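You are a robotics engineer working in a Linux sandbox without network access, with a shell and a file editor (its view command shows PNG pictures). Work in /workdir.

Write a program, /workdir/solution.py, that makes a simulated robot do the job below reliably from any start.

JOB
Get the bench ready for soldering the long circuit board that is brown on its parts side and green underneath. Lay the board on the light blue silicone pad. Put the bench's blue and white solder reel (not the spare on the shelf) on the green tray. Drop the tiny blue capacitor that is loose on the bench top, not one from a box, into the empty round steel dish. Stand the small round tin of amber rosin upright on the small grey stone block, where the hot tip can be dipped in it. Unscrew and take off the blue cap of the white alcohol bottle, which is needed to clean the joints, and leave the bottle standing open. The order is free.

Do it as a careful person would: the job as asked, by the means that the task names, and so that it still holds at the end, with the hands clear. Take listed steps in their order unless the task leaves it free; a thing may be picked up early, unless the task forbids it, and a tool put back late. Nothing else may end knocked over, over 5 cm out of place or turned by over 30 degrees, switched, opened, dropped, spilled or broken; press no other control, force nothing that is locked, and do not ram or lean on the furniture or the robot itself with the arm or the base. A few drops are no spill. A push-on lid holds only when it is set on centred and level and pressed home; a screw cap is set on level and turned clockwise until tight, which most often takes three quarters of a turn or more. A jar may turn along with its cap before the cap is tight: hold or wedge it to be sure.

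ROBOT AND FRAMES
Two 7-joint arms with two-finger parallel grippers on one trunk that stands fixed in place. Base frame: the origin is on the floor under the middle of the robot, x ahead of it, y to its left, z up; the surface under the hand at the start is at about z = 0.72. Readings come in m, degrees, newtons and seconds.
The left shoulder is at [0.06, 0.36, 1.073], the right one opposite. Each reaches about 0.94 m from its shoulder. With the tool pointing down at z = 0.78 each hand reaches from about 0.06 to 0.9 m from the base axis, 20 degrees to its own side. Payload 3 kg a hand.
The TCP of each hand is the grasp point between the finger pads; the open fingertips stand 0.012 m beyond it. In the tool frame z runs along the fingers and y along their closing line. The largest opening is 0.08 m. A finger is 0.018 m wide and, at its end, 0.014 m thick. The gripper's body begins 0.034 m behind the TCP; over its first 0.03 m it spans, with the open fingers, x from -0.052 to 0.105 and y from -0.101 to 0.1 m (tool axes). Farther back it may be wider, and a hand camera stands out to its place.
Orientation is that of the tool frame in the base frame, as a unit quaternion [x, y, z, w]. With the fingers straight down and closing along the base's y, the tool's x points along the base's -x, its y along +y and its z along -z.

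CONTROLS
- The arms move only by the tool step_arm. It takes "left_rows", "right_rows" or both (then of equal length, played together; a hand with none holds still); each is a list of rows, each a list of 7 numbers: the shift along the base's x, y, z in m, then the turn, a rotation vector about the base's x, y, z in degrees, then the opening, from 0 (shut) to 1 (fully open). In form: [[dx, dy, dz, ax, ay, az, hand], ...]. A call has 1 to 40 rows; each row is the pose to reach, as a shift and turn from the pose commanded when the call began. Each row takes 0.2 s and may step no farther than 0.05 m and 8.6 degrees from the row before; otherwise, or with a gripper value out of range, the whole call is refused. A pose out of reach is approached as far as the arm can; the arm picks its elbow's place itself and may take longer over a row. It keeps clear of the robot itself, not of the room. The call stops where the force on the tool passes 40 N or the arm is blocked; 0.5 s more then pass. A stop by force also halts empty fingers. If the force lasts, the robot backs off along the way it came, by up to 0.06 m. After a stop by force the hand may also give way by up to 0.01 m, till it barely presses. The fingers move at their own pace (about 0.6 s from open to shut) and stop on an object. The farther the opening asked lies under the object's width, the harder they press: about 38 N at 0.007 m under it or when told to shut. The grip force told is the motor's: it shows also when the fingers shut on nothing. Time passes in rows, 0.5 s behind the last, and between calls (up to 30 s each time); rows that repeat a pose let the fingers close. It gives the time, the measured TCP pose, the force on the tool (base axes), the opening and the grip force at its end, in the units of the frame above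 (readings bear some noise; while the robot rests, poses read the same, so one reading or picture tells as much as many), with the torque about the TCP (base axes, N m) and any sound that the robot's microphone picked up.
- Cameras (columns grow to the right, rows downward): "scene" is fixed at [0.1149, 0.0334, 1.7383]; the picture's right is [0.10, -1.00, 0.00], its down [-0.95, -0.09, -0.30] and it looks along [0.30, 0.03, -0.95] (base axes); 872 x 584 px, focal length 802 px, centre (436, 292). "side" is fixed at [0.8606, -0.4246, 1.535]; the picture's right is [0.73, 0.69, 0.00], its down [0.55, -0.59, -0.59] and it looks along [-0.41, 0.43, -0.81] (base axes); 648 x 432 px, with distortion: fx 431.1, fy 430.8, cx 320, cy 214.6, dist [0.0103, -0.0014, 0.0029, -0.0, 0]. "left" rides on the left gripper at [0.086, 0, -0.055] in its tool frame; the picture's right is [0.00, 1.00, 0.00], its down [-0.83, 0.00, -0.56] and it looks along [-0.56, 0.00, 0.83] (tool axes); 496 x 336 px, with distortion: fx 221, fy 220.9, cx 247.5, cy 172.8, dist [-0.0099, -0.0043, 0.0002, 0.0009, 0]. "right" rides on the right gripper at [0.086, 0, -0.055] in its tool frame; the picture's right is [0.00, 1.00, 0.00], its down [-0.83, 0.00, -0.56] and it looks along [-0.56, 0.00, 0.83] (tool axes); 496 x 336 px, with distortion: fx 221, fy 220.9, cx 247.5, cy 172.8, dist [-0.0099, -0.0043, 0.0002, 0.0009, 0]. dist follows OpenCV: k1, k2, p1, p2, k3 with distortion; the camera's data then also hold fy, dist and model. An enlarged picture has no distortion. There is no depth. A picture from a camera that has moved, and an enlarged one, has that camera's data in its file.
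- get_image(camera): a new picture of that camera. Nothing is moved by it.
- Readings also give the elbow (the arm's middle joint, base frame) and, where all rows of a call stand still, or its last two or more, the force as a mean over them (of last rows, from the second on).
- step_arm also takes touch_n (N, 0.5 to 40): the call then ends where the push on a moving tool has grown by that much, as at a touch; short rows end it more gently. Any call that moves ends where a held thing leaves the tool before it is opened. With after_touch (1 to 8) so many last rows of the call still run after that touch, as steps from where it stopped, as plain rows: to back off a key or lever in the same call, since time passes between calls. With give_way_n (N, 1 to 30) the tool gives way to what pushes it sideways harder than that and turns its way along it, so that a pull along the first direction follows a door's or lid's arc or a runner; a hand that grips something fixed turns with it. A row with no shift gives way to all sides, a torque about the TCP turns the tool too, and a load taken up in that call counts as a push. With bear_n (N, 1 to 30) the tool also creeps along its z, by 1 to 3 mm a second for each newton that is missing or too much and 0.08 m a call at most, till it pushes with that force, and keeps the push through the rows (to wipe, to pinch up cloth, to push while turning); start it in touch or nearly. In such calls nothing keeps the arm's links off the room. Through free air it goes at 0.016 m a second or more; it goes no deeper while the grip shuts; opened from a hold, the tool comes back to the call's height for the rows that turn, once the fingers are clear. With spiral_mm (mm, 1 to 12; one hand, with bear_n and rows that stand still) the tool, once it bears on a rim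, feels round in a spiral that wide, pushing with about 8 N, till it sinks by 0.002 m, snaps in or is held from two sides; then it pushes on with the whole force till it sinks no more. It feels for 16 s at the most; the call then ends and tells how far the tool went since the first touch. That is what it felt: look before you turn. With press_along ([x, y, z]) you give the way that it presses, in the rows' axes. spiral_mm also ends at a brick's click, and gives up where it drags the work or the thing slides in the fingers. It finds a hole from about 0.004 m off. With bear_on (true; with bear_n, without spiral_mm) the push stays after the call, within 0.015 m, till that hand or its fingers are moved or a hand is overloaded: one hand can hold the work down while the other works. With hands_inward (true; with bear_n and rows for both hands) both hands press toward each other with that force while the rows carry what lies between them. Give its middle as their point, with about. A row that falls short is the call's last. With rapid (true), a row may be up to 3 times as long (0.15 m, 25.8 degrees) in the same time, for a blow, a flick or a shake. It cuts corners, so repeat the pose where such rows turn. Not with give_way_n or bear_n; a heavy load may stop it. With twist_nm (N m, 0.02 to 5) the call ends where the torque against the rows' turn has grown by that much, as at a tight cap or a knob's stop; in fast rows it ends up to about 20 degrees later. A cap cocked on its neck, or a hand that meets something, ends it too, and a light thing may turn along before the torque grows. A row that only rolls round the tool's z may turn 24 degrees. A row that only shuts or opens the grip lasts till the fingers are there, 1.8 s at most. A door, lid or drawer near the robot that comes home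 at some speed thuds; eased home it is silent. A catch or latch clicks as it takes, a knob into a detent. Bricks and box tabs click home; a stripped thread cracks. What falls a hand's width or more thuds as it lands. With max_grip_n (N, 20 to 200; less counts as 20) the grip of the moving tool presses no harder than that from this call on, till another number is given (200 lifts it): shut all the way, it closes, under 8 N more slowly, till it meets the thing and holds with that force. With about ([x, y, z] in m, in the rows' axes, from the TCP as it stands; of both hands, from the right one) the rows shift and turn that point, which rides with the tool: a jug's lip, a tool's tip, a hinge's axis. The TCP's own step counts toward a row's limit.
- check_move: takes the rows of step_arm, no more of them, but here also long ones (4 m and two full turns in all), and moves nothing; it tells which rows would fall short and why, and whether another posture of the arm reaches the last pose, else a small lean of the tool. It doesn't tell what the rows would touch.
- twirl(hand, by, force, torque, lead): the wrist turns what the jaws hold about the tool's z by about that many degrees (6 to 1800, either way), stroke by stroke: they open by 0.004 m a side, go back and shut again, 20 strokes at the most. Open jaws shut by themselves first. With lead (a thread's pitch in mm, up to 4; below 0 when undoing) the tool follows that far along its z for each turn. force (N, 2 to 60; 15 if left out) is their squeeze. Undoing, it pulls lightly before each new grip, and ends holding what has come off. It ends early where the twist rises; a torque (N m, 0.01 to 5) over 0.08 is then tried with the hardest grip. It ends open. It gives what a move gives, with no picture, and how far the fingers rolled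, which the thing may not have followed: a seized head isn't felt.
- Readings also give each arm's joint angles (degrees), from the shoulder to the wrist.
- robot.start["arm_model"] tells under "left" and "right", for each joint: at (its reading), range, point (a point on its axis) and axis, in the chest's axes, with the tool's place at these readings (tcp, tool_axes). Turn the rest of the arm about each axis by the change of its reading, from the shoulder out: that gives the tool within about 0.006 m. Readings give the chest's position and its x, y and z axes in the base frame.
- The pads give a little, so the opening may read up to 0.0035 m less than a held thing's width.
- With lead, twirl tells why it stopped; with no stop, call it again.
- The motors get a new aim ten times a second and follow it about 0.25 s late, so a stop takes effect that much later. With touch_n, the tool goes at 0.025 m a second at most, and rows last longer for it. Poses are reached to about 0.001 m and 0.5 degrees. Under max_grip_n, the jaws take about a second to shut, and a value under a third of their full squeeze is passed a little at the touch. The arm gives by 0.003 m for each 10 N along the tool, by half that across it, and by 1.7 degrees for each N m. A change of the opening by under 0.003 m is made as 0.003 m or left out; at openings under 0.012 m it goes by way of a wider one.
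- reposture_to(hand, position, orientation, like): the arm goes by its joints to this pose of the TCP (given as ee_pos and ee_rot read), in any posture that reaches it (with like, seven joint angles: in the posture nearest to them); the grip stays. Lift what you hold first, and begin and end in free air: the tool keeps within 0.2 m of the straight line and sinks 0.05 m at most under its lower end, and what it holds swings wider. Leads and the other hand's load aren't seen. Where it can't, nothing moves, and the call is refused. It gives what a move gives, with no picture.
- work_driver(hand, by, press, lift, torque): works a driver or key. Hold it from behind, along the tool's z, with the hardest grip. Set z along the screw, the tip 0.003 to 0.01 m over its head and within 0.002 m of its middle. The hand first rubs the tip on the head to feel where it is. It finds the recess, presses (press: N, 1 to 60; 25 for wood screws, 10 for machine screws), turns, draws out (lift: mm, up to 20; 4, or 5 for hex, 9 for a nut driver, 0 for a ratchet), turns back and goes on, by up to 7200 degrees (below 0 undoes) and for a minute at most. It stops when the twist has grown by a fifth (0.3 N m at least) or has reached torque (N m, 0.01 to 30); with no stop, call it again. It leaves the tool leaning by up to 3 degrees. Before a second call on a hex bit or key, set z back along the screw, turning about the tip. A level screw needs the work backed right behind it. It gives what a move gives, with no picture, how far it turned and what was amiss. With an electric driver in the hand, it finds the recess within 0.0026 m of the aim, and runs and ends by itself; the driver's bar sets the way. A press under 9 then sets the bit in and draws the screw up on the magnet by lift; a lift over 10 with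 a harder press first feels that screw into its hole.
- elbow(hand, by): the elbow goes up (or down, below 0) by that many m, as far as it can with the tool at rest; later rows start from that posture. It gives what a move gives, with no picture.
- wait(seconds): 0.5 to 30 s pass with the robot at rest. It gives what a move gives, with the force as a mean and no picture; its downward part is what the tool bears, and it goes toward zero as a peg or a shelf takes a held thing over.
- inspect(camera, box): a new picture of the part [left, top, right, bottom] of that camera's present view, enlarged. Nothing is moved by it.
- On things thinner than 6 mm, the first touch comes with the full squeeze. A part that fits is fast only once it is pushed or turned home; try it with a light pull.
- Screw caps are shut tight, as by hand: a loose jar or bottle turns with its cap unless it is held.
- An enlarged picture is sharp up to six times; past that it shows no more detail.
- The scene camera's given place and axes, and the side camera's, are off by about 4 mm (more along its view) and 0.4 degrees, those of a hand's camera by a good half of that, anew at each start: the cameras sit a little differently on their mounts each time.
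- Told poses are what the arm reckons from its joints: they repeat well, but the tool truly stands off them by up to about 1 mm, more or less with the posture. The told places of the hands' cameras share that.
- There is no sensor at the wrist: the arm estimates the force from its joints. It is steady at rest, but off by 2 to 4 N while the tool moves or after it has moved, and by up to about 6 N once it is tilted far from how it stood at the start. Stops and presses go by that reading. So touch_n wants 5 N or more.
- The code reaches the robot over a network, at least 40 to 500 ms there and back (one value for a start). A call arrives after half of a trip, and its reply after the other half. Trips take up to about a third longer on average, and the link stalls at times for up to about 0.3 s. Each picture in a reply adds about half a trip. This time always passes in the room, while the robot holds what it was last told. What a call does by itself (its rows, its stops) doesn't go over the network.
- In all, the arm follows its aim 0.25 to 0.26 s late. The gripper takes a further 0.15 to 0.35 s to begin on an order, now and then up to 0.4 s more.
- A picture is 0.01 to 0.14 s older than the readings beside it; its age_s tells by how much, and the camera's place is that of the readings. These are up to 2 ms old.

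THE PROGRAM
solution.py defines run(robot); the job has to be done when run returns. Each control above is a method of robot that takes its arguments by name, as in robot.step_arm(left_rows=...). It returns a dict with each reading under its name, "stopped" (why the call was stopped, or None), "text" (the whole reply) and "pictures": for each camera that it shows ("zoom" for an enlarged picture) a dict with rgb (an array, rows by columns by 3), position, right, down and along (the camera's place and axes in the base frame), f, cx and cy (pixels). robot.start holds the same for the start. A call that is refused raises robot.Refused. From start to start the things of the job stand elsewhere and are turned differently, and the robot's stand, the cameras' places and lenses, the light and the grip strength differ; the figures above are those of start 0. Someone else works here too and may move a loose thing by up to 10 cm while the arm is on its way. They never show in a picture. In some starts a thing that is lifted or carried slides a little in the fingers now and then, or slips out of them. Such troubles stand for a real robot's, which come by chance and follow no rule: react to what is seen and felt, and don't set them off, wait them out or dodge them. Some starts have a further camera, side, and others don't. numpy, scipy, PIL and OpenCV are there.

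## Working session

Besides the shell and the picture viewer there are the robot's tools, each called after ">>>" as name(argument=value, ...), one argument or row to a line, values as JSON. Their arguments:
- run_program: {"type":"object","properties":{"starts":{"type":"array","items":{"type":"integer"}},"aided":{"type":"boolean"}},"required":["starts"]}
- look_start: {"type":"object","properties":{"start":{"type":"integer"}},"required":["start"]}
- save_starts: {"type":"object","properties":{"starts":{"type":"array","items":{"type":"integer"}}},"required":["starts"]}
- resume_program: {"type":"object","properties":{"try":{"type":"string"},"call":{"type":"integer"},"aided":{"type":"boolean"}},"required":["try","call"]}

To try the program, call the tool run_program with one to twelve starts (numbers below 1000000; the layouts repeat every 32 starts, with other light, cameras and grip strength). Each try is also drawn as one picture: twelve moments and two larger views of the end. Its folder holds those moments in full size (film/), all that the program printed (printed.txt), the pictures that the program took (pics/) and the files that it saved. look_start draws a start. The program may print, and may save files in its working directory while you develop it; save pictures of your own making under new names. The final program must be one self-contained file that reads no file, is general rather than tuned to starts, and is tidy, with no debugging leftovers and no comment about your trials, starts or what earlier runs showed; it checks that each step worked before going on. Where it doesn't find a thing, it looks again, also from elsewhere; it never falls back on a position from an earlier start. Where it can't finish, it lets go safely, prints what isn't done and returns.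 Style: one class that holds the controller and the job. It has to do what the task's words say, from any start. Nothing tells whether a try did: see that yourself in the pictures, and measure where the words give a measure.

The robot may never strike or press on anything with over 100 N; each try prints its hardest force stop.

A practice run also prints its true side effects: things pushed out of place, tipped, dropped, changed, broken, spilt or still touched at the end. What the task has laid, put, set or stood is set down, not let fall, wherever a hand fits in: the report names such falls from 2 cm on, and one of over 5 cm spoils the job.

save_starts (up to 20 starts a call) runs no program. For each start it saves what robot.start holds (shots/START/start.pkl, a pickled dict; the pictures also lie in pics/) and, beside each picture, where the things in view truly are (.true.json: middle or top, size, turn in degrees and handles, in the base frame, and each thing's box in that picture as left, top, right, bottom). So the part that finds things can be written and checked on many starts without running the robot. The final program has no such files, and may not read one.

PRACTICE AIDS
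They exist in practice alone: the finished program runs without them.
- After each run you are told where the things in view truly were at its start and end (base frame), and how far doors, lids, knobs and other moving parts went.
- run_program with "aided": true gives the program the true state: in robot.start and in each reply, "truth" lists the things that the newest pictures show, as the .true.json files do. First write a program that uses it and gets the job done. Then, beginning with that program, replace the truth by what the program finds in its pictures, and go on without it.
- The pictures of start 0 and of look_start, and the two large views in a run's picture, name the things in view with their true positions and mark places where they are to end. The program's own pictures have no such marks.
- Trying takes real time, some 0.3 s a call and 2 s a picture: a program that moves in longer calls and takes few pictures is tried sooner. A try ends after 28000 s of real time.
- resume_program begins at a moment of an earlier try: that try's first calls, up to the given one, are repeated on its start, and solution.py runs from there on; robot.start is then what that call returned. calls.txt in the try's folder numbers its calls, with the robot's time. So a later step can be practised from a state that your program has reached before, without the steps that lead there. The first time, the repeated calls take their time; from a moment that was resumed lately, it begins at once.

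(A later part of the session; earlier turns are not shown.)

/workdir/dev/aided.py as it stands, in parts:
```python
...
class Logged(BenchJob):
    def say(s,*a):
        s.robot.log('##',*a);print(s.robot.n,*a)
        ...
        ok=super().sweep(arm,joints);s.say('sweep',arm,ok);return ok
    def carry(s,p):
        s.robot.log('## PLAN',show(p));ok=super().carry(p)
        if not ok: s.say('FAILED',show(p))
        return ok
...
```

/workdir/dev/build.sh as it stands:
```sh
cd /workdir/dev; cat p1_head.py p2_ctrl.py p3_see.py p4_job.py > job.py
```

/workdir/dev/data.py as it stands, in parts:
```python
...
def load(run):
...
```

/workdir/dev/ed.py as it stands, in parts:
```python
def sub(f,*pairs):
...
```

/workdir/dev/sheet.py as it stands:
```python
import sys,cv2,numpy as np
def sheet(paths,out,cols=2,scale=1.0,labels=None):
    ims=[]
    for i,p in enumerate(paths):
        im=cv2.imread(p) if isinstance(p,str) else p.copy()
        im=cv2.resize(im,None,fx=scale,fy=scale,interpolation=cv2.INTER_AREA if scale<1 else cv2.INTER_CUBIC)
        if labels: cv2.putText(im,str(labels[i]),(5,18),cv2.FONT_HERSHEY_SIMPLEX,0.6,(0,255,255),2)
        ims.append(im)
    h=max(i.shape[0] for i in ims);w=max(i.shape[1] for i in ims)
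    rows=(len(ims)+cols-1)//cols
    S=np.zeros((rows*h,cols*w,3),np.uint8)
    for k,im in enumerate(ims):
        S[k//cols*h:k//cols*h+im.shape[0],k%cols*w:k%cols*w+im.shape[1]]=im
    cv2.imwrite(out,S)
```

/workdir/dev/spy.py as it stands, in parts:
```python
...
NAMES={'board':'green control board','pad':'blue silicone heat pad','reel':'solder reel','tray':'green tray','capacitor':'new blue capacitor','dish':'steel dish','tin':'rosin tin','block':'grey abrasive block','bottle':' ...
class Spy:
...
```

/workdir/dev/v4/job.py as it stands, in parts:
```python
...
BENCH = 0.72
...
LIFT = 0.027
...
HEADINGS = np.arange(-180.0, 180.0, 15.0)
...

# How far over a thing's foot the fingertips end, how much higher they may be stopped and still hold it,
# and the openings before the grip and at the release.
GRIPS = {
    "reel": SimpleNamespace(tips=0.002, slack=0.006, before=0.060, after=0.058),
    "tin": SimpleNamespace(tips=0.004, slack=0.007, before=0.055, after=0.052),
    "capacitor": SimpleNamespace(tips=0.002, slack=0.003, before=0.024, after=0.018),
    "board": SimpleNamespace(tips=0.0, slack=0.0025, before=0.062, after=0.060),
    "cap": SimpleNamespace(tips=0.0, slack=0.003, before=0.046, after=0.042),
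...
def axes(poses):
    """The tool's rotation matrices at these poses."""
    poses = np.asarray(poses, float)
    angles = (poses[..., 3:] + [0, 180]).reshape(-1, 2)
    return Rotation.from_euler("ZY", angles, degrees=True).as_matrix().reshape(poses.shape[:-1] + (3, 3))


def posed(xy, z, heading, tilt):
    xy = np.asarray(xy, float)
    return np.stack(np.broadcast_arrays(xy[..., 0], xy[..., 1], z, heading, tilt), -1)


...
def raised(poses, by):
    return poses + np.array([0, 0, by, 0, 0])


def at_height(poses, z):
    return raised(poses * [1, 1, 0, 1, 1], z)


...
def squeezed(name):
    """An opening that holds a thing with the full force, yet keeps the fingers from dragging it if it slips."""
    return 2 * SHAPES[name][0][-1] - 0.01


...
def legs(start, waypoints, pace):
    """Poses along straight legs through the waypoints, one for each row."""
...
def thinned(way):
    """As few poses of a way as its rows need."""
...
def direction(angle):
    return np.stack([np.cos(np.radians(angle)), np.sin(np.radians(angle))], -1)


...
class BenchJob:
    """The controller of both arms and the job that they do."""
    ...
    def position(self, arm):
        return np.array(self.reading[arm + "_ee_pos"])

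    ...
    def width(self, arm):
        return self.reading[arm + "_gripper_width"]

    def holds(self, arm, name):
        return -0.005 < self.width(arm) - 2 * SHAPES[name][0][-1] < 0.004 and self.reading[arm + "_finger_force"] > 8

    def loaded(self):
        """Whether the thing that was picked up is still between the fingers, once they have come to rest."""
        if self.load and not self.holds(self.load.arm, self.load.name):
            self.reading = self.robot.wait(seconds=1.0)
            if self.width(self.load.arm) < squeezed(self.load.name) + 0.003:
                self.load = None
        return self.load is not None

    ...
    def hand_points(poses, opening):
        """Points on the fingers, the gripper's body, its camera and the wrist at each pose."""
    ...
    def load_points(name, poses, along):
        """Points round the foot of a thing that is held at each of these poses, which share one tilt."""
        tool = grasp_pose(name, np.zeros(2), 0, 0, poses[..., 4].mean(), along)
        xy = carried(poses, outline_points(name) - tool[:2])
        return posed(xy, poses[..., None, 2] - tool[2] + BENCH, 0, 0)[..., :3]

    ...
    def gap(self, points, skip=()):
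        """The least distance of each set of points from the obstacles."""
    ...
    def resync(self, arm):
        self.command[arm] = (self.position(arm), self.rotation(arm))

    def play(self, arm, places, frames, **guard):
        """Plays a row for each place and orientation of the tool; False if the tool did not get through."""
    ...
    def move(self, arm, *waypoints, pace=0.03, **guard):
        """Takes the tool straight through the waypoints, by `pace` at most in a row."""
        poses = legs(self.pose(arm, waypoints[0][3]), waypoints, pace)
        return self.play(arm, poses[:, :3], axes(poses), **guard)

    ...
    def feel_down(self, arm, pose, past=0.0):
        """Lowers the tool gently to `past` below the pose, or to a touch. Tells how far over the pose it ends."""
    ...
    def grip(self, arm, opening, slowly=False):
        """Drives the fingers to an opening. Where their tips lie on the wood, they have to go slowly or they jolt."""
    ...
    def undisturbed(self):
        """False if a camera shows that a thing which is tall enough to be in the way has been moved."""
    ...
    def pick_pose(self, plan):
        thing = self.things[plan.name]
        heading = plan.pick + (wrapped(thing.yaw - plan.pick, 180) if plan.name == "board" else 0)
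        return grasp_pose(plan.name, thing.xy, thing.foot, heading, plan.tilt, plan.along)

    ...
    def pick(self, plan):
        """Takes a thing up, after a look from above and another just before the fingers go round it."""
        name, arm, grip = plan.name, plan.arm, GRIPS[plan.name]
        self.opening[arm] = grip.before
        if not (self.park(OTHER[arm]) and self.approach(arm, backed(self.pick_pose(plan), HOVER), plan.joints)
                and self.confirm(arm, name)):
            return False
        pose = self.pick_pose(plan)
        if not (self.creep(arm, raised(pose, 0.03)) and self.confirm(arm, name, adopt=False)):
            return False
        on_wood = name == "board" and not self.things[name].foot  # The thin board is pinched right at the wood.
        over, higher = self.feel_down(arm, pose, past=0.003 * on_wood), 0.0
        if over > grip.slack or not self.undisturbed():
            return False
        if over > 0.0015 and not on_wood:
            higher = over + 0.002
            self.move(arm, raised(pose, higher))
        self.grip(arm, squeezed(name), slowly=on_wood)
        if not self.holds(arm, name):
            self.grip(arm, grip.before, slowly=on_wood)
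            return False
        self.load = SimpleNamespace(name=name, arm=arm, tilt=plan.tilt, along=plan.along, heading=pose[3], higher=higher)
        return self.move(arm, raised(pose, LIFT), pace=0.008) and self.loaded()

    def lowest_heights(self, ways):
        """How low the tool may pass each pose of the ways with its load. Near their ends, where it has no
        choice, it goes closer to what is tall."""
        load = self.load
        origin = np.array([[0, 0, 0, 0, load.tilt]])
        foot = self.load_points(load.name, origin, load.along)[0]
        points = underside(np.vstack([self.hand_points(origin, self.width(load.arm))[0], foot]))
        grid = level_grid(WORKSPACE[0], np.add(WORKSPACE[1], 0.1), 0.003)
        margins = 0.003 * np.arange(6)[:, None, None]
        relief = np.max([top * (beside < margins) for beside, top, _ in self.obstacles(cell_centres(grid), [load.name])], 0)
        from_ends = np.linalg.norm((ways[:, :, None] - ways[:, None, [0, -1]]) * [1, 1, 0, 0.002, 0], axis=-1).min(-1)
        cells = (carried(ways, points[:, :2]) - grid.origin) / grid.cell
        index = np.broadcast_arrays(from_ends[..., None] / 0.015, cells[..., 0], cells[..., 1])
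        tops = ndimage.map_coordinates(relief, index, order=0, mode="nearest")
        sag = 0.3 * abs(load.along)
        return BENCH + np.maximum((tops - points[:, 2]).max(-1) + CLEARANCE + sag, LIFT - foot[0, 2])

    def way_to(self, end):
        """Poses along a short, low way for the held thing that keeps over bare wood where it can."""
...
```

>>> run_program(
  starts=[246,247,248,249,250,251,252,253,254,255],
)

```text
start 246: the program ran to its end; ended at 362 s after 213 calls; force stops 0; side effects: none; picture: runs/032_start246/film.png
truly, at the start (base frame, m): green control board middle [0.399, 0.111, 0.728], turned -137.0 degrees; blue silicone heat pad middle [0.406, -0.22, 0.724], turned -80.0 degrees; solder reel middle [0.476, -0.121, 0.73], turned -87.0 degrees; green tray top [0.449, -0.339, 0.722], turned 1.0 degrees; new blue capacitor middle [0.444, 0.005, 0.726], turned 144.0 degrees; steel dish middle [0.504, 0.305, 0.736], turned -15.0 degrees; rosin tin middle [0.687, -0.165, 0.732], turned -18.0 degrees; grey abrasive block middle [0.771, -0.269, 0.727], turned 0.0 degrees; alcohol bottle middle [0.523, -0.014, 0.781], turned -154.0 degrees; alcohol bottle cap middle [0.523, -0.014, 0.838], turned -154.0 degrees; green tray middle [0.449, -0.339, 0.727], turned 1.0 degrees; gun trigger middle [0.71, 0.143, 0.746], slid to -0.0 (shut 0.0, open 0.005); soldering gun middle [0.721, 0.131, 0.746], turned 80.0 degrees; soldering gun cord middle [0.679, -0.372, 0.725]; red test probe middle [0.664, 0.241, 0.725], turned -98.0 degrees; black test probe middle [0.645, 0.261, 0.725], turned -105.0 degrees
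truly, at the end (base frame, m): green control board middle [0.407, -0.221, 0.736], turned -170.0 degrees; blue silicone heat pad middle [0.406, -0.22, 0.724], turned -80.0 degrees; solder reel middle [0.447, -0.35, 0.732], turned -112.0 degrees; green tray top [0.449, -0.339, 0.722], turned 1.0 degrees; new blue capacitor middle [0.507, 0.305, 0.73], turned -144.0 degrees; steel dish middle [0.504, 0.305, 0.736], turned -15.0 degrees; rosin tin middle [0.772, -0.269, 0.746], turned -33.0 degrees; grey abrasive block middle [0.771, -0.269, 0.727], turned 0.0 degrees; alcohol bottle middle [0.525, -0.016, 0.781], turned -147.0 degrees
truly, parts that move: gun trigger slides from 0 (shut) to 5 (open) mm: -0 at the start, -0 to -0 on the way, -0 at the end; right crocodile clip turns from 0 (shut) to 24 (open) degrees: -0 at the start, -0 to -0 on the way, -0 at the end; right clip arm turns from 0 (shut) to 60 (open) degrees: -0 at the start, -0 to -0 on the way, -0 at the end; tweezers leg turns from 0 (shut) to 3 (open) degrees: -0 at the start, -0 to -0 on the way, -0 at the end
The bench is ready.

start 247: the program ran to its end; ended at 360 s after 196 calls; force stops 0; side effects: none; picture: runs/032_start247/film.png
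truly, at the start (base frame, m): green control board middle [0.43, 0.114, 0.728], turned 14.0 degrees; blue silicone heat pad middle [0.401, -0.069, 0.724], turned 23.0 degrees; solder reel middle [0.559, -0.209, 0.73], turned -90.0 degrees; green tray top [0.478, -0.337, 0.722], turned 0.0 degrees; new blue capacitor middle [0.577, 0.203, 0.726], turned 11.0 degrees; steel dish middle [0.492, 0.317, 0.736], turned -154.0 degrees; rosin tin middle [0.686, -0.202, 0.732], turned -38.0 degrees; grey abrasive block middle [0.535, -0.128, 0.727], turned -129.0 degrees; alcohol bottle middle [0.512, 0.005, 0.781], turned -66.0 degrees; alcohol bottle cap middle [0.512, 0.005, 0.838], turned -66.0 degrees; bulged capacitor middle [0.467, 0.117, 0.728], turned 14.0 degrees; black test probe middle [0.69, 0.257, 0.725], turned -106.0 degrees; red test probe middle [0.708, 0.236, 0.725], turned -99.0 degrees; gun trigger middle [0.752, 0.137, 0.746], slid to -0.0 (shut 0.0, open 0.005); green tray middle [0.478, -0.337, 0.727], turned 0.0 degrees; soldering gun middle [0.763, 0.125, 0.746], turned 78.0 degrees
truly, at the end (base frame, m): green control board middle [0.401, -0.07, 0.736], turned -83.0 degrees; blue silicone heat pad middle [0.401, -0.069, 0.724], turned 23.0 degrees; solder reel middle [0.474, -0.347, 0.732], turned -106.0 degrees; green tray top [0.478, -0.337, 0.722], turned 0.0 degrees; new blue capacitor middle [0.493, 0.316, 0.73], turned 25.0 degrees; steel dish middle [0.492, 0.317, 0.736], turned -154.0 degrees; rosin tin middle [0.533, -0.128, 0.746], turned -69.0 degrees; grey abrasive block middle [0.535, -0.128, 0.727], turned -129.0 degrees; alcohol bottle middle [0.511, 0.005, 0.781], turned -67.0 degrees
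truly, parts that move: gun trigger slides from 0 (shut) to 5 (open) mm: -0 at the start, -0 to -0 on the way, -0 at the end; right crocodile clip turns from 0 (shut) to 24 (open) degrees: -0 at the start, -0 to -0 on the way, -0 at the end
The bench is ready.

start 248: the program ran to its end; ended at 426 s after 201 calls; force stops 0; side effects: none; picture: runs/032_start248/film.png
truly, at the start (base frame, m): green control board middle [0.458, 0.317, 0.728], turned 168.0 degrees; blue silicone heat pad middle [0.482, -0.056, 0.724], turned 154.0 degrees; solder reel middle [0.451, -0.161, 0.73], turned 19.0 degrees; green tray top [0.467, -0.287, 0.722], turned -2.0 degrees; new blue capacitor middle [0.573, 0.434, 0.726], turned -66.0 degrees; steel dish middle [0.413, 0.199, 0.736], turned -36.0 degrees; rosin tin middle [0.582, 0.113, 0.732], turned 143.0 degrees; grey abrasive block middle [0.902, -0.186, 0.727], turned 75.0 degrees; alcohol bottle middle [0.576, -0.034, 0.781], turned -157.0 degrees; alcohol bottle cap middle [0.576, -0.034, 0.838], turned -157.0 degrees; black test probe middle [0.699, 0.299, 0.725], turned -108.0 degrees; red test probe middle [0.716, 0.278, 0.725], turned -101.0 degrees; gun trigger middle [0.757, 0.177, 0.746], slid to -0.0 (shut 0.0, open 0.005); green tray middle [0.467, -0.287, 0.727], turned -2.0 degrees; soldering gun cord middle [0.694, -0.335, 0.725]; soldering gun middle [0.767, 0.165, 0.746], turned 76.0 degrees
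truly, at the end (base frame, m): green control board middle [0.483, -0.053, 0.736], turned 65.0 degrees; blue silicone heat pad middle [0.482, -0.056, 0.724], turned 154.0 degrees; solder reel middle [0.477, -0.281, 0.732], turned 32.0 degrees; green tray top [0.467, -0.287, 0.722], turned -2.0 degrees; new blue capacitor middle [0.415, 0.196, 0.73], turned -130.0 degrees; steel dish middle [0.413, 0.199, 0.736], turned -36.0 degrees; rosin tin middle [0.904, -0.186, 0.746], turned 143.0 degrees; grey abrasive block middle [0.902, -0.186, 0.727], turned 75.0 degrees; alcohol bottle middle [0.577, -0.034, 0.781], turned -157.0 degrees
truly, parts that move: gun trigger slides from 0 (shut) to 5 (open) mm: -0 at the start, -0 to -0 on the way, -0 at the end; right crocodile clip turns from 0 (shut) to 24 (open) degrees: -0 at the start, -0 to -0 on the way, -0 at the end; tweezers leg turns from 0 (shut) to 3 (open) degrees: -0 at the start, -0 to -0 on the way, -0 at the end
The bench is ready.

start 249: the program ran to its end; ended at 365 s after 194 calls; force stops 0; side effects: none; picture: runs/032_start249/film.png
truly, at the start (base frame, m): green control board middle [0.386, -0.029, 0.728], turned 123.0 degrees; blue silicone heat pad middle [0.377, -0.206, 0.724], turned -122.0 degrees; solder reel middle [0.505, -0.24, 0.73], turned 22.0 degrees; green tray top [0.422, -0.353, 0.722], turned -5.0 degrees; new blue capacitor middle [0.544, 0.028, 0.726], turned 145.0 degrees; steel dish middle [0.44, 0.304, 0.736], turned -114.0 degrees; rosin tin middle [0.818, -0.322, 0.732], turned -143.0 degrees; grey abrasive block middle [0.695, -0.256, 0.727], turned 6.0 degrees; alcohol bottle middle [0.473, 0.123, 0.781], turned 59.0 degrees; alcohol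 bottle cap middle [0.473, 0.123, 0.838], turned 59.0 degrees; gun trigger middle [0.734, 0.097, 0.746], slid to -0.0 (shut 0.0, open 0.005); red test probe middle [0.699, 0.2, 0.725], turned -104.0 degrees; black test probe middle [0.682, 0.221, 0.725], turned -111.0 degrees; soldering gun middle [0.744, 0.085, 0.746], turned 73.0 degrees; green tray middle [0.422, -0.353, 0.727], turned -5.0 degrees; soldering gun cord middle [0.647, -0.411, 0.725]
truly, at the end (base frame, m): green control board middle [0.379, -0.207, 0.736], turned 148.0 degrees; blue silicone heat pad middle [0.377, -0.206, 0.724], turned -122.0 degrees; solder reel middle [0.431, -0.343, 0.732], turned 49.0 degrees; green tray top [0.422, -0.353, 0.722], turned -5.0 degrees; new blue capacitor middle [0.44, 0.304, 0.73], turned 160.0 degrees; steel dish middle [0.44, 0.305, 0.736], turned -114.0 degrees; rosin tin middle [0.695, -0.254, 0.746], turned -144.0 degrees; grey abrasive block middle [0.695, -0.255, 0.727], turned 6.0 degrees; alcohol bottle middle [0.474, 0.123, 0.781], turned 60.0 degrees
truly, parts that move: gun trigger slides from 0 (shut) to 5 (open) mm: -0 at the start, -0 to -0 on the way, -0 at the end; right crocodile clip turns from 0 (shut) to 24 (open) degrees: -0 at the start, -0 to -0 on the way, -0 at the end; tweezers leg turns from 0 (shut) to 3 (open) degrees: -0 at the start, -0 to -0 on the way, -0 at the end
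The bench is ready.

start 250: the program ran to its end; ended at 366 s after 223 calls; force stops 0; side effects: none; picture: runs/032_start250/film.png
truly, at the start (base frame, m): green control board middle [0.437, 0.06, 0.728], turned 15.0 degrees; blue silicone heat pad middle [0.381, -0.061, 0.724], turned 0.0 degrees; solder reel middle [0.455, -0.205, 0.73], turned -174.0 degrees; green tray top [0.415, -0.318, 0.722], turned -4.0 degrees; new blue capacitor middle [0.609, 0.263, 0.726], turned 58.0 degrees; steel dish middle [0.525, 0.287, 0.736], turned -118.0 degrees; rosin tin middle [0.66, -0.164, 0.732], turned 28.0 degrees; grey abrasive block middle [0.757, -0.344, 0.727], turned -40.0 degrees; alcohol bottle middle [0.507, -0.053, 0.781], turned -141.0 degrees; soldering gun cord middle [0.64, -0.374, 0.725]; alcohol bottle cap middle [0.507, -0.053, 0.838], turned -141.0 degrees; green tray middle [0.415, -0.318, 0.727], turned -4.0 degrees; bulged capacitor middle [0.473, 0.064, 0.728], turned 15.0 degrees; cleaning brush middle [0.686, -0.512, 0.727], turned -106.0 degrees; gun trigger middle [0.721, 0.136, 0.746], slid to -0.0 (shut 0.0, open 0.005); black test probe middle [0.667, 0.26, 0.725], turned -110.0 degrees
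truly, at the end (base frame, m): green control board middle [0.381, -0.062, 0.736], turned 74.0 degrees; blue silicone heat pad middle [0.381, -0.061, 0.724], turned 0.0 degrees; solder reel middle [0.408, -0.326, 0.732], turned -136.0 degrees; green tray top [0.415, -0.318, 0.722], turned -4.0 degrees; new blue capacitor middle [0.525, 0.286, 0.73], turned 57.0 degrees; steel dish middle [0.525, 0.287, 0.736], turned -118.0 degrees; rosin tin middle [0.757, -0.344, 0.746], turned 13.0 degrees; grey abrasive block middle [0.758, -0.344, 0.727], turned -40.0 degrees; alcohol bottle middle [0.509, -0.053, 0.781], turned -141.0 degrees
truly, parts that move: gun trigger slides from 0 (shut) to 5 (open) mm: -0 at the start, -0 to -0 on the way, -0 at the end; right crocodile clip turns from 0 (shut) to 24 (open) degrees: -0 at the start, -0 to -0 on the way, -0 at the end; right clip arm turns from 0 (shut) to 60 (open) degrees: -0 at the start, -0 to -0 on the way, -0 at the end; red socket switch turns from -12 (shut) to 12 (open) degrees: 12 at the start, 12 to 12 on the way, 12 at the end; long-nose pliers handle turns from 0 (shut) to 38 (open) degrees: -0 at the start, -0 to -0 on the way, -0 at the end
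The bench is ready.

start 251: the program ran to its end; ended at 964 s after 543 calls; force stops 0; side effects: none; picture: runs/032_start251/film.png
truly, at the start (base frame, m): green control board middle [0.487, 0.099, 0.728], turned -101.0 degrees; blue silicone heat pad middle [0.417, -0.15, 0.724], turned -98.0 degrees; solder reel middle [0.516, -0.214, 0.73], turned -50.0 degrees; green tray top [0.45, -0.328, 0.722], turned -6.0 degrees; new blue capacitor middle [0.435, 0.206, 0.726], turned 87.0 degrees; steel dish middle [0.474, 0.311, 0.736], turned 38.0 degrees; rosin tin middle [0.602, -0.24, 0.732], turned -73.0 degrees; grey abrasive block middle [0.704, -0.41, 0.727], turned -57.0 degrees; alcohol bottle middle [0.483, -0.06, 0.781], turned 127.0 degrees; alcohol bottle cap middle [0.483, -0.06, 0.838], turned 127.0 degrees; bulged capacitor middle [0.475, 0.064, 0.728], turned -101.0 degrees; green tray middle [0.45, -0.328, 0.727], turned -6.0 degrees; gun trigger middle [0.772, 0.115, 0.746], slid to -0.0 (shut 0.0, open 0.005); soldering gun cord middle [0.673, -0.391, 0.725]; soldering gun middle [0.781, 0.103, 0.746], turned 72.0 degrees; black test probe middle [0.722, 0.24, 0.725], turned -112.0 degrees
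truly, at the end (base frame, m): green control board middle [0.428, -0.25, 0.728], turned 177.0 degrees; blue silicone heat pad middle [0.417, -0.15, 0.724], turned -98.0 degrees; solder reel middle [0.444, -0.345, 0.732], turned -59.0 degrees; green tray top [0.436, -0.335, 0.722], turned -1.0 degrees; new blue capacitor middle [0.475, 0.311, 0.73], turned 103.0 degrees; steel dish middle [0.474, 0.311, 0.736], turned 38.0 degrees; rosin tin middle [0.704, -0.408, 0.746], turned -89.0 degrees; grey abrasive block middle [0.704, -0.41, 0.727], turned -57.0 degrees; alcohol bottle middle [0.483, -0.06, 0.781], turned 127.0 degrees
truly, parts that move: gun trigger slides from 0 (shut) to 5 (open) mm: -0 at the start, -0 to -0 on the way, -0 at the end; red socket switch turns from -12 (shut) to 12 (open) degrees: 12 at the start, 12 to 12 on the way, 12 at the end
Not done: the board is not seen at the pad

start 252: the program ran to its end; ended at 394 s after 196 calls; force stops 0; side effects: none; picture: runs/032_start252/film.png
truly, at the start (base frame, m): green control board middle [0.438, 0.079, 0.728], turned 62.0 degrees; blue silicone heat pad middle [0.524, -0.211, 0.724], turned -102.0 degrees; solder reel middle [0.518, -0.064, 0.73], turned -76.0 degrees; green tray top [0.47, -0.331, 0.722], turned 2.0 degrees; new blue capacitor middle [0.586, 0.054, 0.726], turned 33.0 degrees; steel dish middle [0.392, 0.333, 0.736], turned 126.0 degrees; rosin tin middle [0.692, -0.039, 0.732], turned -139.0 degrees; grey abrasive block middle [0.739, -0.121, 0.727], turned 96.0 degrees; alcohol bottle middle [0.368, -0.111, 0.781], turned -84.0 degrees; black test probe middle [0.66, 0.27, 0.725], turned -104.0 degrees; red test probe middle [0.678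, 0.251, 0.725], turned -97.0 degrees; gun trigger middle [0.726, 0.153, 0.746], slid to -0.0 (shut 0.0, open 0.005); soldering gun middle [0.737, 0.142, 0.746], turned 80.0 degrees; bulged capacitor middle [0.46, 0.108, 0.728], turned 62.0 degrees; soldering gun cord middle [0.7, -0.362, 0.725]; green tray middle [0.47, -0.331, 0.727], turned 2.0 degrees
truly, at the end (base frame, m): green control board middle [0.523, -0.209, 0.736], turned -13.0 degrees; blue silicone heat pad middle [0.524, -0.211, 0.724], turned -102.0 degrees; solder reel middle [0.471, -0.341, 0.732], turned -100.0 degrees; green tray top [0.47, -0.331, 0.722], turned 2.0 degrees; new blue capacitor middle [0.393, 0.331, 0.73], turned 64.0 degrees; steel dish middle [0.392, 0.333, 0.736], turned 126.0 degrees; rosin tin middle [0.74, -0.121, 0.746], turned -139.0 degrees; grey abrasive block middle [0.739, -0.12, 0.727], turned 96.0 degrees; alcohol bottle middle [0.368, -0.11, 0.781], turned -76.0 degrees
truly, parts that move: gun trigger slides from 0 (shut) to 5 (open) mm: -0 at the start, -0 to -0 on the way, -0 at the end; long-nose pliers handle turns from 0 (shut) to 38 (open) degrees: -0 at the start, -0 to -0 on the way, -0 at the end; right crocodile clip turns from 0 (shut) to 24 (open) degrees: -0 at the start, -0 to -0 on the way, -0 at the end; right clip arm turns from 0 (shut) to 60 (open) degrees: -0 at the start, -0 to -0 on the way, -0 at the end; tweezers leg turns from 0 (shut) to 3 (open) degrees: -0 at the start, -0 to -0 on the way, -0 at the end
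The bench is ready.

start 253: the program ran to its end; ended at 335 s after 198 calls; force stops 0; side effects: none; picture: runs/032_start253/film.png
truly, at the start (base frame, m): green control board middle [0.577, 0.222, 0.728], turned 91.0 degrees; blue silicone heat pad middle [0.421, 0.146, 0.724], turned 117.0 degrees; solder reel middle [0.429, -0.098, 0.73], turned -165.0 degrees; green tray top [0.454, -0.309, 0.722], turned -6.0 degrees; new blue capacitor middle [0.525, -0.013, 0.726], turned 110.0 degrees; steel dish middle [0.489, 0.327, 0.736], turned -167.0 degrees; rosin tin middle [0.597, -0.011, 0.732], turned 70.0 degrees; grey abrasive block middle [0.761, -0.33, 0.727], turned 129.0 degrees; alcohol bottle middle [0.541, -0.157, 0.781], turned 142.0 degrees; alcohol bottle cap middle [0.541, -0.157, 0.838], turned 142.0 degrees; bulged capacitor middle [0.583, 0.258, 0.728], turned 91.0 degrees; gun trigger middle [0.772, 0.136, 0.746], slid to -0.0 (shut 0.0, open 0.005); green tray middle [0.454, -0.309, 0.727], turned -6.0 degrees; soldering gun cord middle [0.678, -0.371, 0.725]; red test probe middle [0.738, 0.239, 0.725], turned -105.0 degrees; black test probe middle [0.722, 0.261, 0.725], turned -112.0 degrees
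truly, at the end (base frame, m): green control board middle [0.42, 0.146, 0.736], turned 27.0 degrees; blue silicone heat pad middle [0.421, 0.145, 0.724], turned 117.0 degrees; solder reel middle [0.445, -0.3, 0.732], turned 140.0 degrees; green tray top [0.454, -0.309, 0.722], turned -6.0 degrees; new blue capacitor middle [0.489, 0.326, 0.73], turned 141.0 degrees; steel dish middle [0.489, 0.327, 0.736], turned -167.0 degrees; rosin tin middle [0.76, -0.33, 0.746], turned 41.0 degrees; grey abrasive block middle [0.761, -0.33, 0.727], turned 129.0 degrees; alcohol bottle middle [0.541, -0.157, 0.781], turned 142.0 degrees
truly, parts that move: gun trigger slides from 0 (shut) to 5 (open) mm: -0 at the start, -0 to -0 on the way, -0 at the end; red socket switch turns from -12 (shut) to 12 (open) degrees: 12 at the start, 12 to 12 on the way, 12 at the end
The bench is ready.

start 254: the program ran to its end; ended at 368 s after 198 calls; force stops 0; side effects: none; picture: runs/032_start254/film.png
truly, at the start (base frame, m): green control board middle [0.478, 0.159, 0.728], turned 63.0 degrees; blue silicone heat pad middle [0.396, -0.098, 0.724], turned 86.0 degrees; solder reel middle [0.496, -0.133, 0.73], turned 115.0 degrees; green tray top [0.42, -0.261, 0.722], turned 1.0 degrees; new blue capacitor middle [0.327, 0.338, 0.726], turned 150.0 degrees; steel dish middle [0.446, 0.393, 0.736], turned -89.0 degrees; rosin tin middle [0.633, -0.018, 0.732], turned -53.0 degrees; grey abrasive block middle [0.703, -0.214, 0.727], turned 170.0 degrees; alcohol bottle middle [0.513, -0.025, 0.781], turned -166.0 degrees; red test probe middle [0.632, 0.319, 0.725], turned -98.0 degrees; black test probe middle [0.614, 0.339, 0.725], turned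 -105.0 degrees; gun trigger middle [0.679, 0.221, 0.746], slid to -0.0 (shut 0.0, open 0.005); soldering gun cord middle [0.65, -0.294, 0.725]; bulged capacitor middle [0.5, 0.189, 0.728], turned 63.0 degrees; soldering gun middle [0.69, 0.21, 0.746], turned 80.0 degrees; alcohol bottle cap middle [0.513, -0.025, 0.838], turned -166.0 degrees
truly, at the end (base frame, m): green control board middle [0.396, -0.097, 0.736], turned -3.0 degrees; blue silicone heat pad middle [0.396, -0.098, 0.724], turned 86.0 degrees; solder reel middle [0.419, -0.25, 0.732], turned 96.0 degrees; green tray top [0.42, -0.261, 0.722], turned 1.0 degrees; new blue capacitor middle [0.445, 0.392, 0.73], turned 108.0 degrees; steel dish middle [0.446, 0.393, 0.736], turned -89.0 degrees; rosin tin middle [0.701, -0.215, 0.746], turned -68.0 degrees; grey abrasive block middle [0.704, -0.214, 0.727], turned 170.0 degrees; alcohol bottle middle [0.512, -0.025, 0.781], turned -165.0 degrees
truly, parts that move: gun trigger slides from 0 (shut) to 5 (open) mm: -0 at the start, -0 to -0 on the way, -0 at the end; right crocodile clip turns from 0 (shut) to 24 (open) degrees: -0 at the start, -0 to -0 on the way, -0 at the end; right clip arm turns from 0 (shut) to 60 (open) degrees: -0 at the start, -0 to -0 on the way, -0 at the end; long-nose pliers handle turns from 0 (shut) to 38 (open) degrees: -0 at the start, -0 to -0 on the way, -0 at the end; stand lens turns from 0 (shut) to 70 (open) degrees: 0 at the start, 0 to 0 on the way, 0 at the end; tweezers leg turns from 0 (shut) to 3 (open) degrees: -0 at the start, -0 to -0 on the way, -0 at the end; red socket switch turns from -12 (shut) to 12 (open) degrees: 12 at the start, 12 to 12 on the way, 12 at the end
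The bench is ready.

start 255: the program ran to its end; ended at 330 s after 193 calls; force stops 0; side effects: none; picture: runs/032_start255/film.png
truly, at the start (base frame, m): green control board middle [0.404, 0.096, 0.728], turned -175.0 degrees; blue silicone heat pad middle [0.505, -0.023, 0.724], turned -172.0 degrees; solder reel middle [0.493, -0.131, 0.73], turned 95.0 degrees; green tray top [0.401, -0.271, 0.722], turned -2.0 degrees; new blue capacitor middle [0.432, 0.027, 0.726], turned 156.0 degrees; steel dish middle [0.331, 0.221, 0.736], turned 22.0 degrees; rosin tin middle [0.719, -0.147, 0.732], turned 82.0 degrees; grey abrasive block middle [0.796, -0.223, 0.727], turned 99.0 degrees; alcohol bottle middle [0.461, 0.181, 0.781], turned -112.0 degrees; alcohol bottle cap middle [0.461, 0.181, 0.838], turned -112.0 degrees; red test probe middle [0.642, 0.298, 0.725], turned -101.0 degrees; black test probe middle [0.624, 0.318, 0.725], turned -107.0 degrees; gun trigger middle [0.684, 0.197, 0.746], slid to -0.0 (shut 0.0, open 0.005); soldering gun middle [0.694, 0.186, 0.746], turned 77.0 degrees; blue screwdriver middle [0.852, 0.202, 0.726], turned -8.0 degrees; soldering gun cord middle [0.628, -0.316, 0.725]
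truly, at the end (base frame, m): green control board middle [0.505, -0.022, 0.736], turned 98.0 degrees; blue silicone heat pad middle [0.506, -0.023, 0.724], turned -172.0 degrees; solder reel middle [0.403, -0.259, 0.732], turned 79.0 degrees; green tray top [0.401, -0.271, 0.722], turned -2.0 degrees; new blue capacitor middle [0.332, 0.222, 0.73], turned 171.0 degrees; steel dish middle [0.331, 0.221, 0.736], turned 22.0 degrees; rosin tin middle [0.795, -0.223, 0.746], turned 82.0 degrees; grey abrasive block middle [0.796, -0.223, 0.727], turned 99.0 degrees; alcohol bottle middle [0.461, 0.181, 0.781], turned -111.0 degrees
truly, parts that move: gun trigger slides from 0 (shut) to 5 (open) mm: -0 at the start, -0 to -0 on the way, -0 at the end; long-nose pliers handle turns from 0 (shut) to 38 (open) degrees: -0 at the start, -0 to -0 on the way, -0 at the end; right crocodile clip turns from 0 (shut) to 24 (open) degrees: -0 at the start, -0 to -0 on the way, -0 at the end; right clip arm turns from 0 (shut) to 60 (open) degrees: -0 at the start, -0 to -0 on the way, -0 at the end; stand lens turns from 0 (shut) to 70 (open) degrees: 0 at the start, 0 to 0 on the way, 0 at the end; tweezers leg turns from 0 (shut) to 3 (open) degrees: -0 at the start, -0 to -0 on the way, -0 at the end
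The bench is ready.
```

View /workdir/runs/032_start251/film.png

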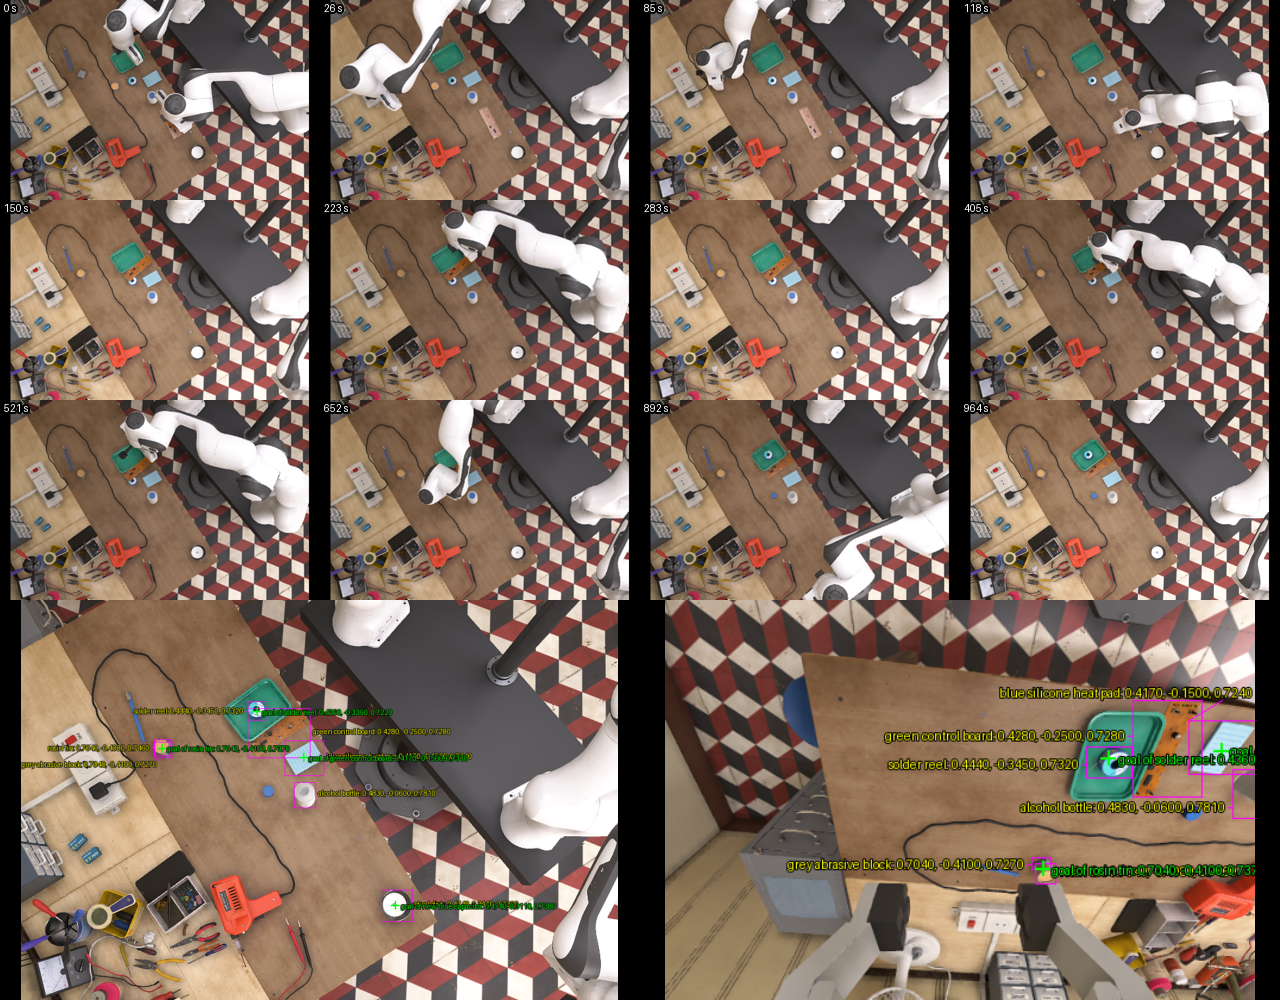

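```bash
cd /workdir; dev/cc runs/032_start251 27 543 | sed -E 's/([0-9]+R[0-9.]+ [0-9]+I[0-9.]+ [0-9]+I[0-9.]+ ?){4}/[S] /g; s/[0-9]+I[0-9.]+/i/g' | cut -c1-2600
```

```text
27R25.9 28:1.9 i 30:2.5 i 32:3.2 i 34:4.0 i 36:1.9 37:1.7 38:2.7 i 40:2.1 41:1.1 42:2.5 43:1.7 44:1.6 45:1.3 i 47:5.6 48R3.6 49R3.1 50:2.0 i 52:2.6 i 54:3.6 i 56:4.8 i 58:3.9 59:1.7 60:5.3 61:2.1 62W1.7 63:2.1 [S] 76R3.9 [S] 89R14.8 90R3.1 91:1.9 i 93:2.6 i 95:3.2 i 97:4.2 i 99:1.9 100:1.7 101:2.5 i 103:1.7 104:1.1 105:2.1 106:2.9 107:1.7 108:1.6 109:1.3 i 111:5.2 112R5.4 113:2.0 i 115:2.6 i 117:3.6 i 119:4.6 120:1.4 121:2.3 [S] 134R4.0 [S] 147R12.3 148R3.8 149:1.9 i 151:2.6 i 153:3.6 i 155:4.6 156:1.2 157:2.4 [S] 170R3.8 [S] 183R14.5 184:1.9 i 186:2.7 i 188:3.7 i 190:3.1 [S] 203R3.9 [S] 216R11.7 217:1.9 i 219:3.4 i 221:3.7 i 223:4.5 224:1.4 225:2.4 [S] 238R3.9 [S] 251R10.7 252:1.9 i 254:2.6 i 256:3.5 i 258:4.4 259:1.3 260:2.3 [S] 273R4.1 [S] 286R13.3 287:1.9 i 289:2.6 i 291:3.6 i 293:3.4 294:2.2 295:1.4 296:2.4 [S] 309R4.1 [S] 322R15.2 323:1.9 i 325:2.6 i 327:3.6 i 329:4.9 330:1.1 331:2.4 [S] 344R3.9 [S] 357R10.2 358R3.4 359:2.7 i 361:2.8 i 363:3.4 i 365:3.0 366:1.7 367:1.4 368:2.3 [S] 381R4.2 [S] 394R9.8 395R2.9 396:1.9 i 398:2.6 i 400:3.2 i 402:4.3 i 404:1.9 405:1.7 406:2.5 i 408:2.0 409:1.4 410:1.5 411:2.4 412:1.7 413:1.5 414:1.4 i 416:2.4 417R2.2 418R3.9 419:1.6 i i 422:6.2 423R3.6 424:1.6 i i 427:3.4 428:1.9 i 430:3.7 431:3.1 432:2.1 433:1.7 434:3.1 435:1.6 436:1.1 437:1.8 438:3.1 439:1.8 440:3.1 441:1.5 442:1.1 443:1.8 444:3.1 445:1.7 446:3.1 447:1.6 448:1.1 449:1.7 450:3.1 451:1.8 452:3.1 453:1.6 454:2.3 455:2.1 456:1.7 457:1.9 458:2.1 459R3.9 460:3.8 461:3.2 462:1.5 463:2.4 464:1.2 465:1.5 466:1.5 467:2.1 [S] 480R3.9 [S] [S] 505R3.8 [S] [S] 530R3.9 [S] 543R9.2
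```

```bash
cd /workdir; python - <<'E'
import glob,json,cv2,sys
sys.path.insert(0,'dev')
from sheet import sheet
ims=[];lab=[]
for f in sorted(glob.glob('runs/032_start251/pics/*_zoom.json')):
    p=json.load(open(f));n=int(f.split('/')[-1][:3])
    if p['position'][2]<0.9 and (60<n<68 or 135<n<145): ims.append(cv2.resize(cv2.imread(f[:-4]+'png'),(600,406)));lab.append(n)
print(lab);sheet([ims[0],ims[-2]],'view/a.png',2,1,[lab[0],lab[-2]])
E
cat > solution.py <<'E'
def run(robot):
    print("\n".join(l[:260] for l in robot.start["text"].split("\n") if not l.startswith(("chest","left_joint","right_","left_elbow","left_ee_rot"))))
E
```

```text
[65, 140, 142]
```

View /workdir/view/a.png

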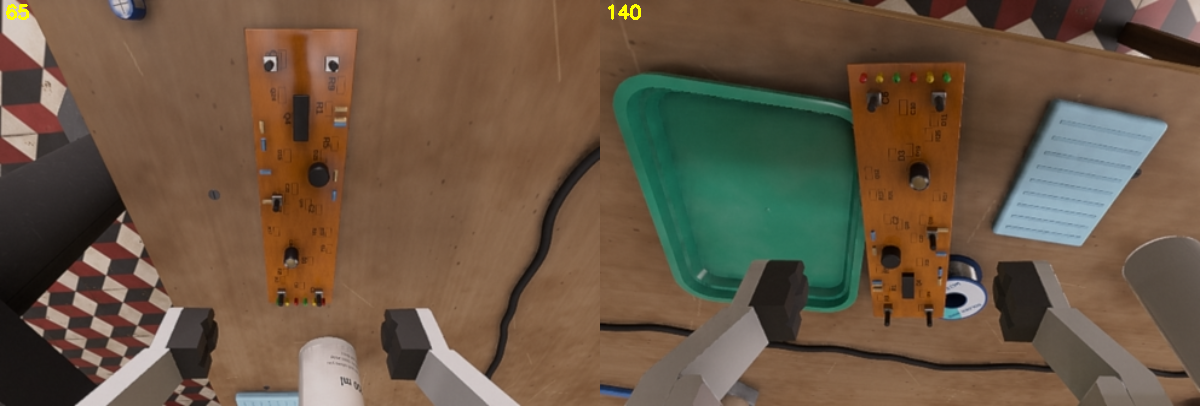

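>>> resume_program(
  try="032_start251",
  call=61,
)

```text
start 251: the program ran to its end; ended at 127 s after 0 calls; force stops 0; side effects: none; picture: runs/033_start251/film.png
truly, at the start (base frame, m): green control board middle [0.487, 0.099, 0.728], turned -101.0 degrees; blue silicone heat pad middle [0.417, -0.15, 0.724], turned -98.0 degrees; solder reel middle [0.516, -0.214, 0.73], turned -50.0 degrees; green tray top [0.45, -0.328, 0.722], turned -6.0 degrees; new blue capacitor middle [0.435, 0.206, 0.726], turned 87.0 degrees; steel dish middle [0.474, 0.311, 0.736], turned 38.0 degrees; rosin tin middle [0.602, -0.24, 0.732], turned -73.0 degrees; grey abrasive block middle [0.704, -0.41, 0.727], turned -57.0 degrees; alcohol bottle middle [0.483, -0.06, 0.781], turned 127.0 degrees; alcohol bottle cap middle [0.483, -0.06, 0.838], turned 127.0 degrees; bulged capacitor middle [0.475, 0.064, 0.728], turned -101.0 degrees; green tray middle [0.45, -0.328, 0.727], turned -6.0 degrees; gun trigger middle [0.772, 0.115, 0.746], slid to -0.0 (shut 0.0, open 0.005); soldering gun cord middle [0.673, -0.391, 0.725]; soldering gun middle [0.781, 0.103, 0.746], turned 72.0 degrees; black test probe middle [0.722, 0.24, 0.725], turned -112.0 degrees
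truly, at the end (base frame, m): green control board middle [0.439, -0.241, 0.746], turned -176.0 degrees; blue silicone heat pad middle [0.417, -0.15, 0.724], turned -98.0 degrees; solder reel middle [0.516, -0.214, 0.73], turned -50.0 degrees; green tray top [0.45, -0.328, 0.722], turned -6.0 degrees; new blue capacitor middle [0.435, 0.206, 0.726], turned 87.0 degrees; steel dish middle [0.474, 0.311, 0.736], turned 38.0 degrees; rosin tin middle [0.704, -0.408, 0.746], turned -89.0 degrees; grey abrasive block middle [0.704, -0.41, 0.727], turned -57.0 degrees; alcohol bottle middle [0.483, -0.06, 0.781], turned 127.0 degrees; bulged capacitor middle [0.403, -0.238, 0.742], turned -176.0 degrees; green tray middle [0.45, -0.328, 0.727], turned -6.0 degrees; alcohol bottle cap middle [0.483, -0.06, 0.838], turned 127.0 degrees; soldering gun cord middle [0.673, -0.391, 0.725]; cleaning brush middle [0.713, -0.532, 0.727], turned -108.0 degrees
truly, parts that move: gun trigger slides from 0 (shut) to 5 (open) mm: -0 at the start, -0 to -0 on the way, -0 at the end; red socket switch turns from -12 (shut) to 12 (open) degrees: 12 at the start, 12 to 12 on the way, 12 at the end
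clock: 127.3
left_ee_pos: [0.4274, -0.2429, 0.7699]
left_contact_force: [1.4, -0.4, 0.9]
left_moment: [0.06, 0.22, -0.04]
left_gripper_width: 0.0389
left_finger_force: 0.0
left joints allow a turn about the tool's z of: [120.0, -260.0]
stopped in row 8 (left hand): the held thing left the tool; the commanded pose is now the measured one
```

```bash
cd /workdir/dev; python - <<'E'
from ed import sub
s=open('p4_job.py').read()
a=s.index('        on_wood = name == "board"');b=s.index('    def lowest_heights')
s=s[:a]+'''        on_wood = name == "board" and not self.things[name].foot  # The thin board is pinched right at the wood.
        over = self.feel_down(arm, pose, past=0.003 * on_wood)
        if not self.undisturbed():
            return False
        higher = over + 0.002 if over > (grip.slack if on_wood else 0.0015) else 0.0
        if higher and not on_wood:
            self.move(arm, raised(pose, higher))
        self.grip(arm, squeezed(name), slowly=on_wood)
        if not self.holds(arm, name):
            self.grip(arm, grip.before, slowly=on_wood)
            if over > grip.slack:
                self.draw_free(plan)
            return False
        self.load = SimpleNamespace(name=name, arm=arm, tilt=plan.tilt, along=plan.along, heading=pose[3], higher=higher)
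        return self.move(arm, raised(pose, higher + LIFT), pace=0.008) and self.loaded()

    def draw_free(self, plan):
        """Slides a thing under the shut fingertips to where the fingers have room to go round it."""
        name, arm, pose = plan.name, plan.arm, self.pick_pose(plan)
        ways = pose + np.multiply.outer(np.arange(0, 0.1, 0.01), posed(direction(HEADINGS), 0, 0, 0))
        foot = self.load_points(name, ways, plan.along)
        room = np.minimum(self.gap(foot, [name]), self.inland(foot[..., :2].mean(-2)) - 0.02)
        marks = np.minimum(self.gap(self.hand_points(ways, GRIPS[name].before), [name]), 0.01)
        marks += np.minimum(room, 0.004) + 0.2 * np.cumsum(np.minimum(room, 0) - 0.002, 0)
        end = ways.reshape(-1, 5)[marks.argmax()]
        if (end != pose).any() and self.move(arm, raised(pose, 0.05), pace=0.015):
            self.grip(arm, 0)
            if self.feel_down(arm, pose) > 0.0015:
                self.move(arm, at_height(end, self.position(arm)[2]), pace=0.003, bear_n=5, press_along=[0, 0, -1])

'''+s[b:]
open('p4_job.py','w').write(s)
sub('p1_head.py',('''how much higher they may be stopped and still hold it,
# and the openings''','''how much higher they may be stopped if nothing is in
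# their way, and the openings'''))
s=open('aided.py').read()
s=s.replace("    def carry(s,p):","""    def draw_free(s,p):
        a=s.position(p.arm);super().draw_free(p);s.say('DRAW',p.name,'from z %.0f'%(1000*(a[2]-.732)),(1000*(s.position(p.arm)-a)).round())
    def pick(s,p):
        ok=super().pick(p)
        if ok and s.load.higher: s.say('HIGHER',p.name,'%.0f'%(1000*s.load.higher))
        return ok
    def carry(s,p):""")
open('aided.py','w').write(s)
E
cat > drops.py <<'E'
"""practice only: lets things fall in mid-carry to exercise the recoveries"""
from aided import *
class Dropper(Logged):
    def haul(s,end):
        n=s.load.name;s.count=getattr(s,'count',{});arm=s.load.arm
        if s.count.get(n,0)<{'board':3,'cap':1}.get(n,2):
            way=np.array(thinned(BenchJob.way_to(s,end)))
            if np.random.rand()<0.25+0.04*len(way):
                s.count[n]=s.count.get(n,0)+1
                poses=legs(s.pose(arm,way[0][3]),way,0.03);k=np.random.randint(min(3,len(poses)),len(poses)+1)
                a=max(0,k-20)
                if a: s.play(arm,poses[:a,:3],axes(poses[:a]))
                P=poses[a:k];place,frame=s.command[arm]
                rows=np.hstack([P[:,:3]-place,Rotation.from_matrix(axes(P)@frame.T).as_rotvec(degrees=True),np.full((len(P),1),s.opening[arm]/.08)])
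                rows[-2:,6]=(s.width(arm)+0.005)/.08
                s.robot.step_arm(**{arm+'_rows':rows.tolist()+[rows[-1].tolist()]})
                s.reading=s.robot.step_arm(**{arm+'_rows':[[0]*6+[s.opening[arm]/.08]]*2});s.resync(arm)
                T=s.robot.T.get(NAMES[n]);s.say('DROP',n,'h%.0f'%(1000*(s.load_points(n,P[-1:],s.load.along)[0,0,2]-BENCH)),T and (T['centre'][2],T['tilt']))
                s.loaded();return False
        return super().haul(end)
    def survey(s):
        import contextlib,io
        with contextlib.redirect_stdout(io.StringIO()) as o: super().survey()
        if 'MISSING' in o.getvalue(): print(o.getvalue().strip())
def run(robot):
    t=time.time();j=Dropper(Spy(robot));j.run();T=j.robot.T.get(NAMES['cap']);print('cap',T and (T['centre'],T['tilt']),'real %.0f'%(time.time()-t))
E
cd ..; sh dev/build.sh; dev/use aided; grep -n -B2 "^GRIPS" dev/job.py
```

```text
67-# How far over a thing's foot the fingertips end, how much higher they may be stopped if nothing is in
68-# their way, and the openings before the grip and at the release.
69:GRIPS = {
```

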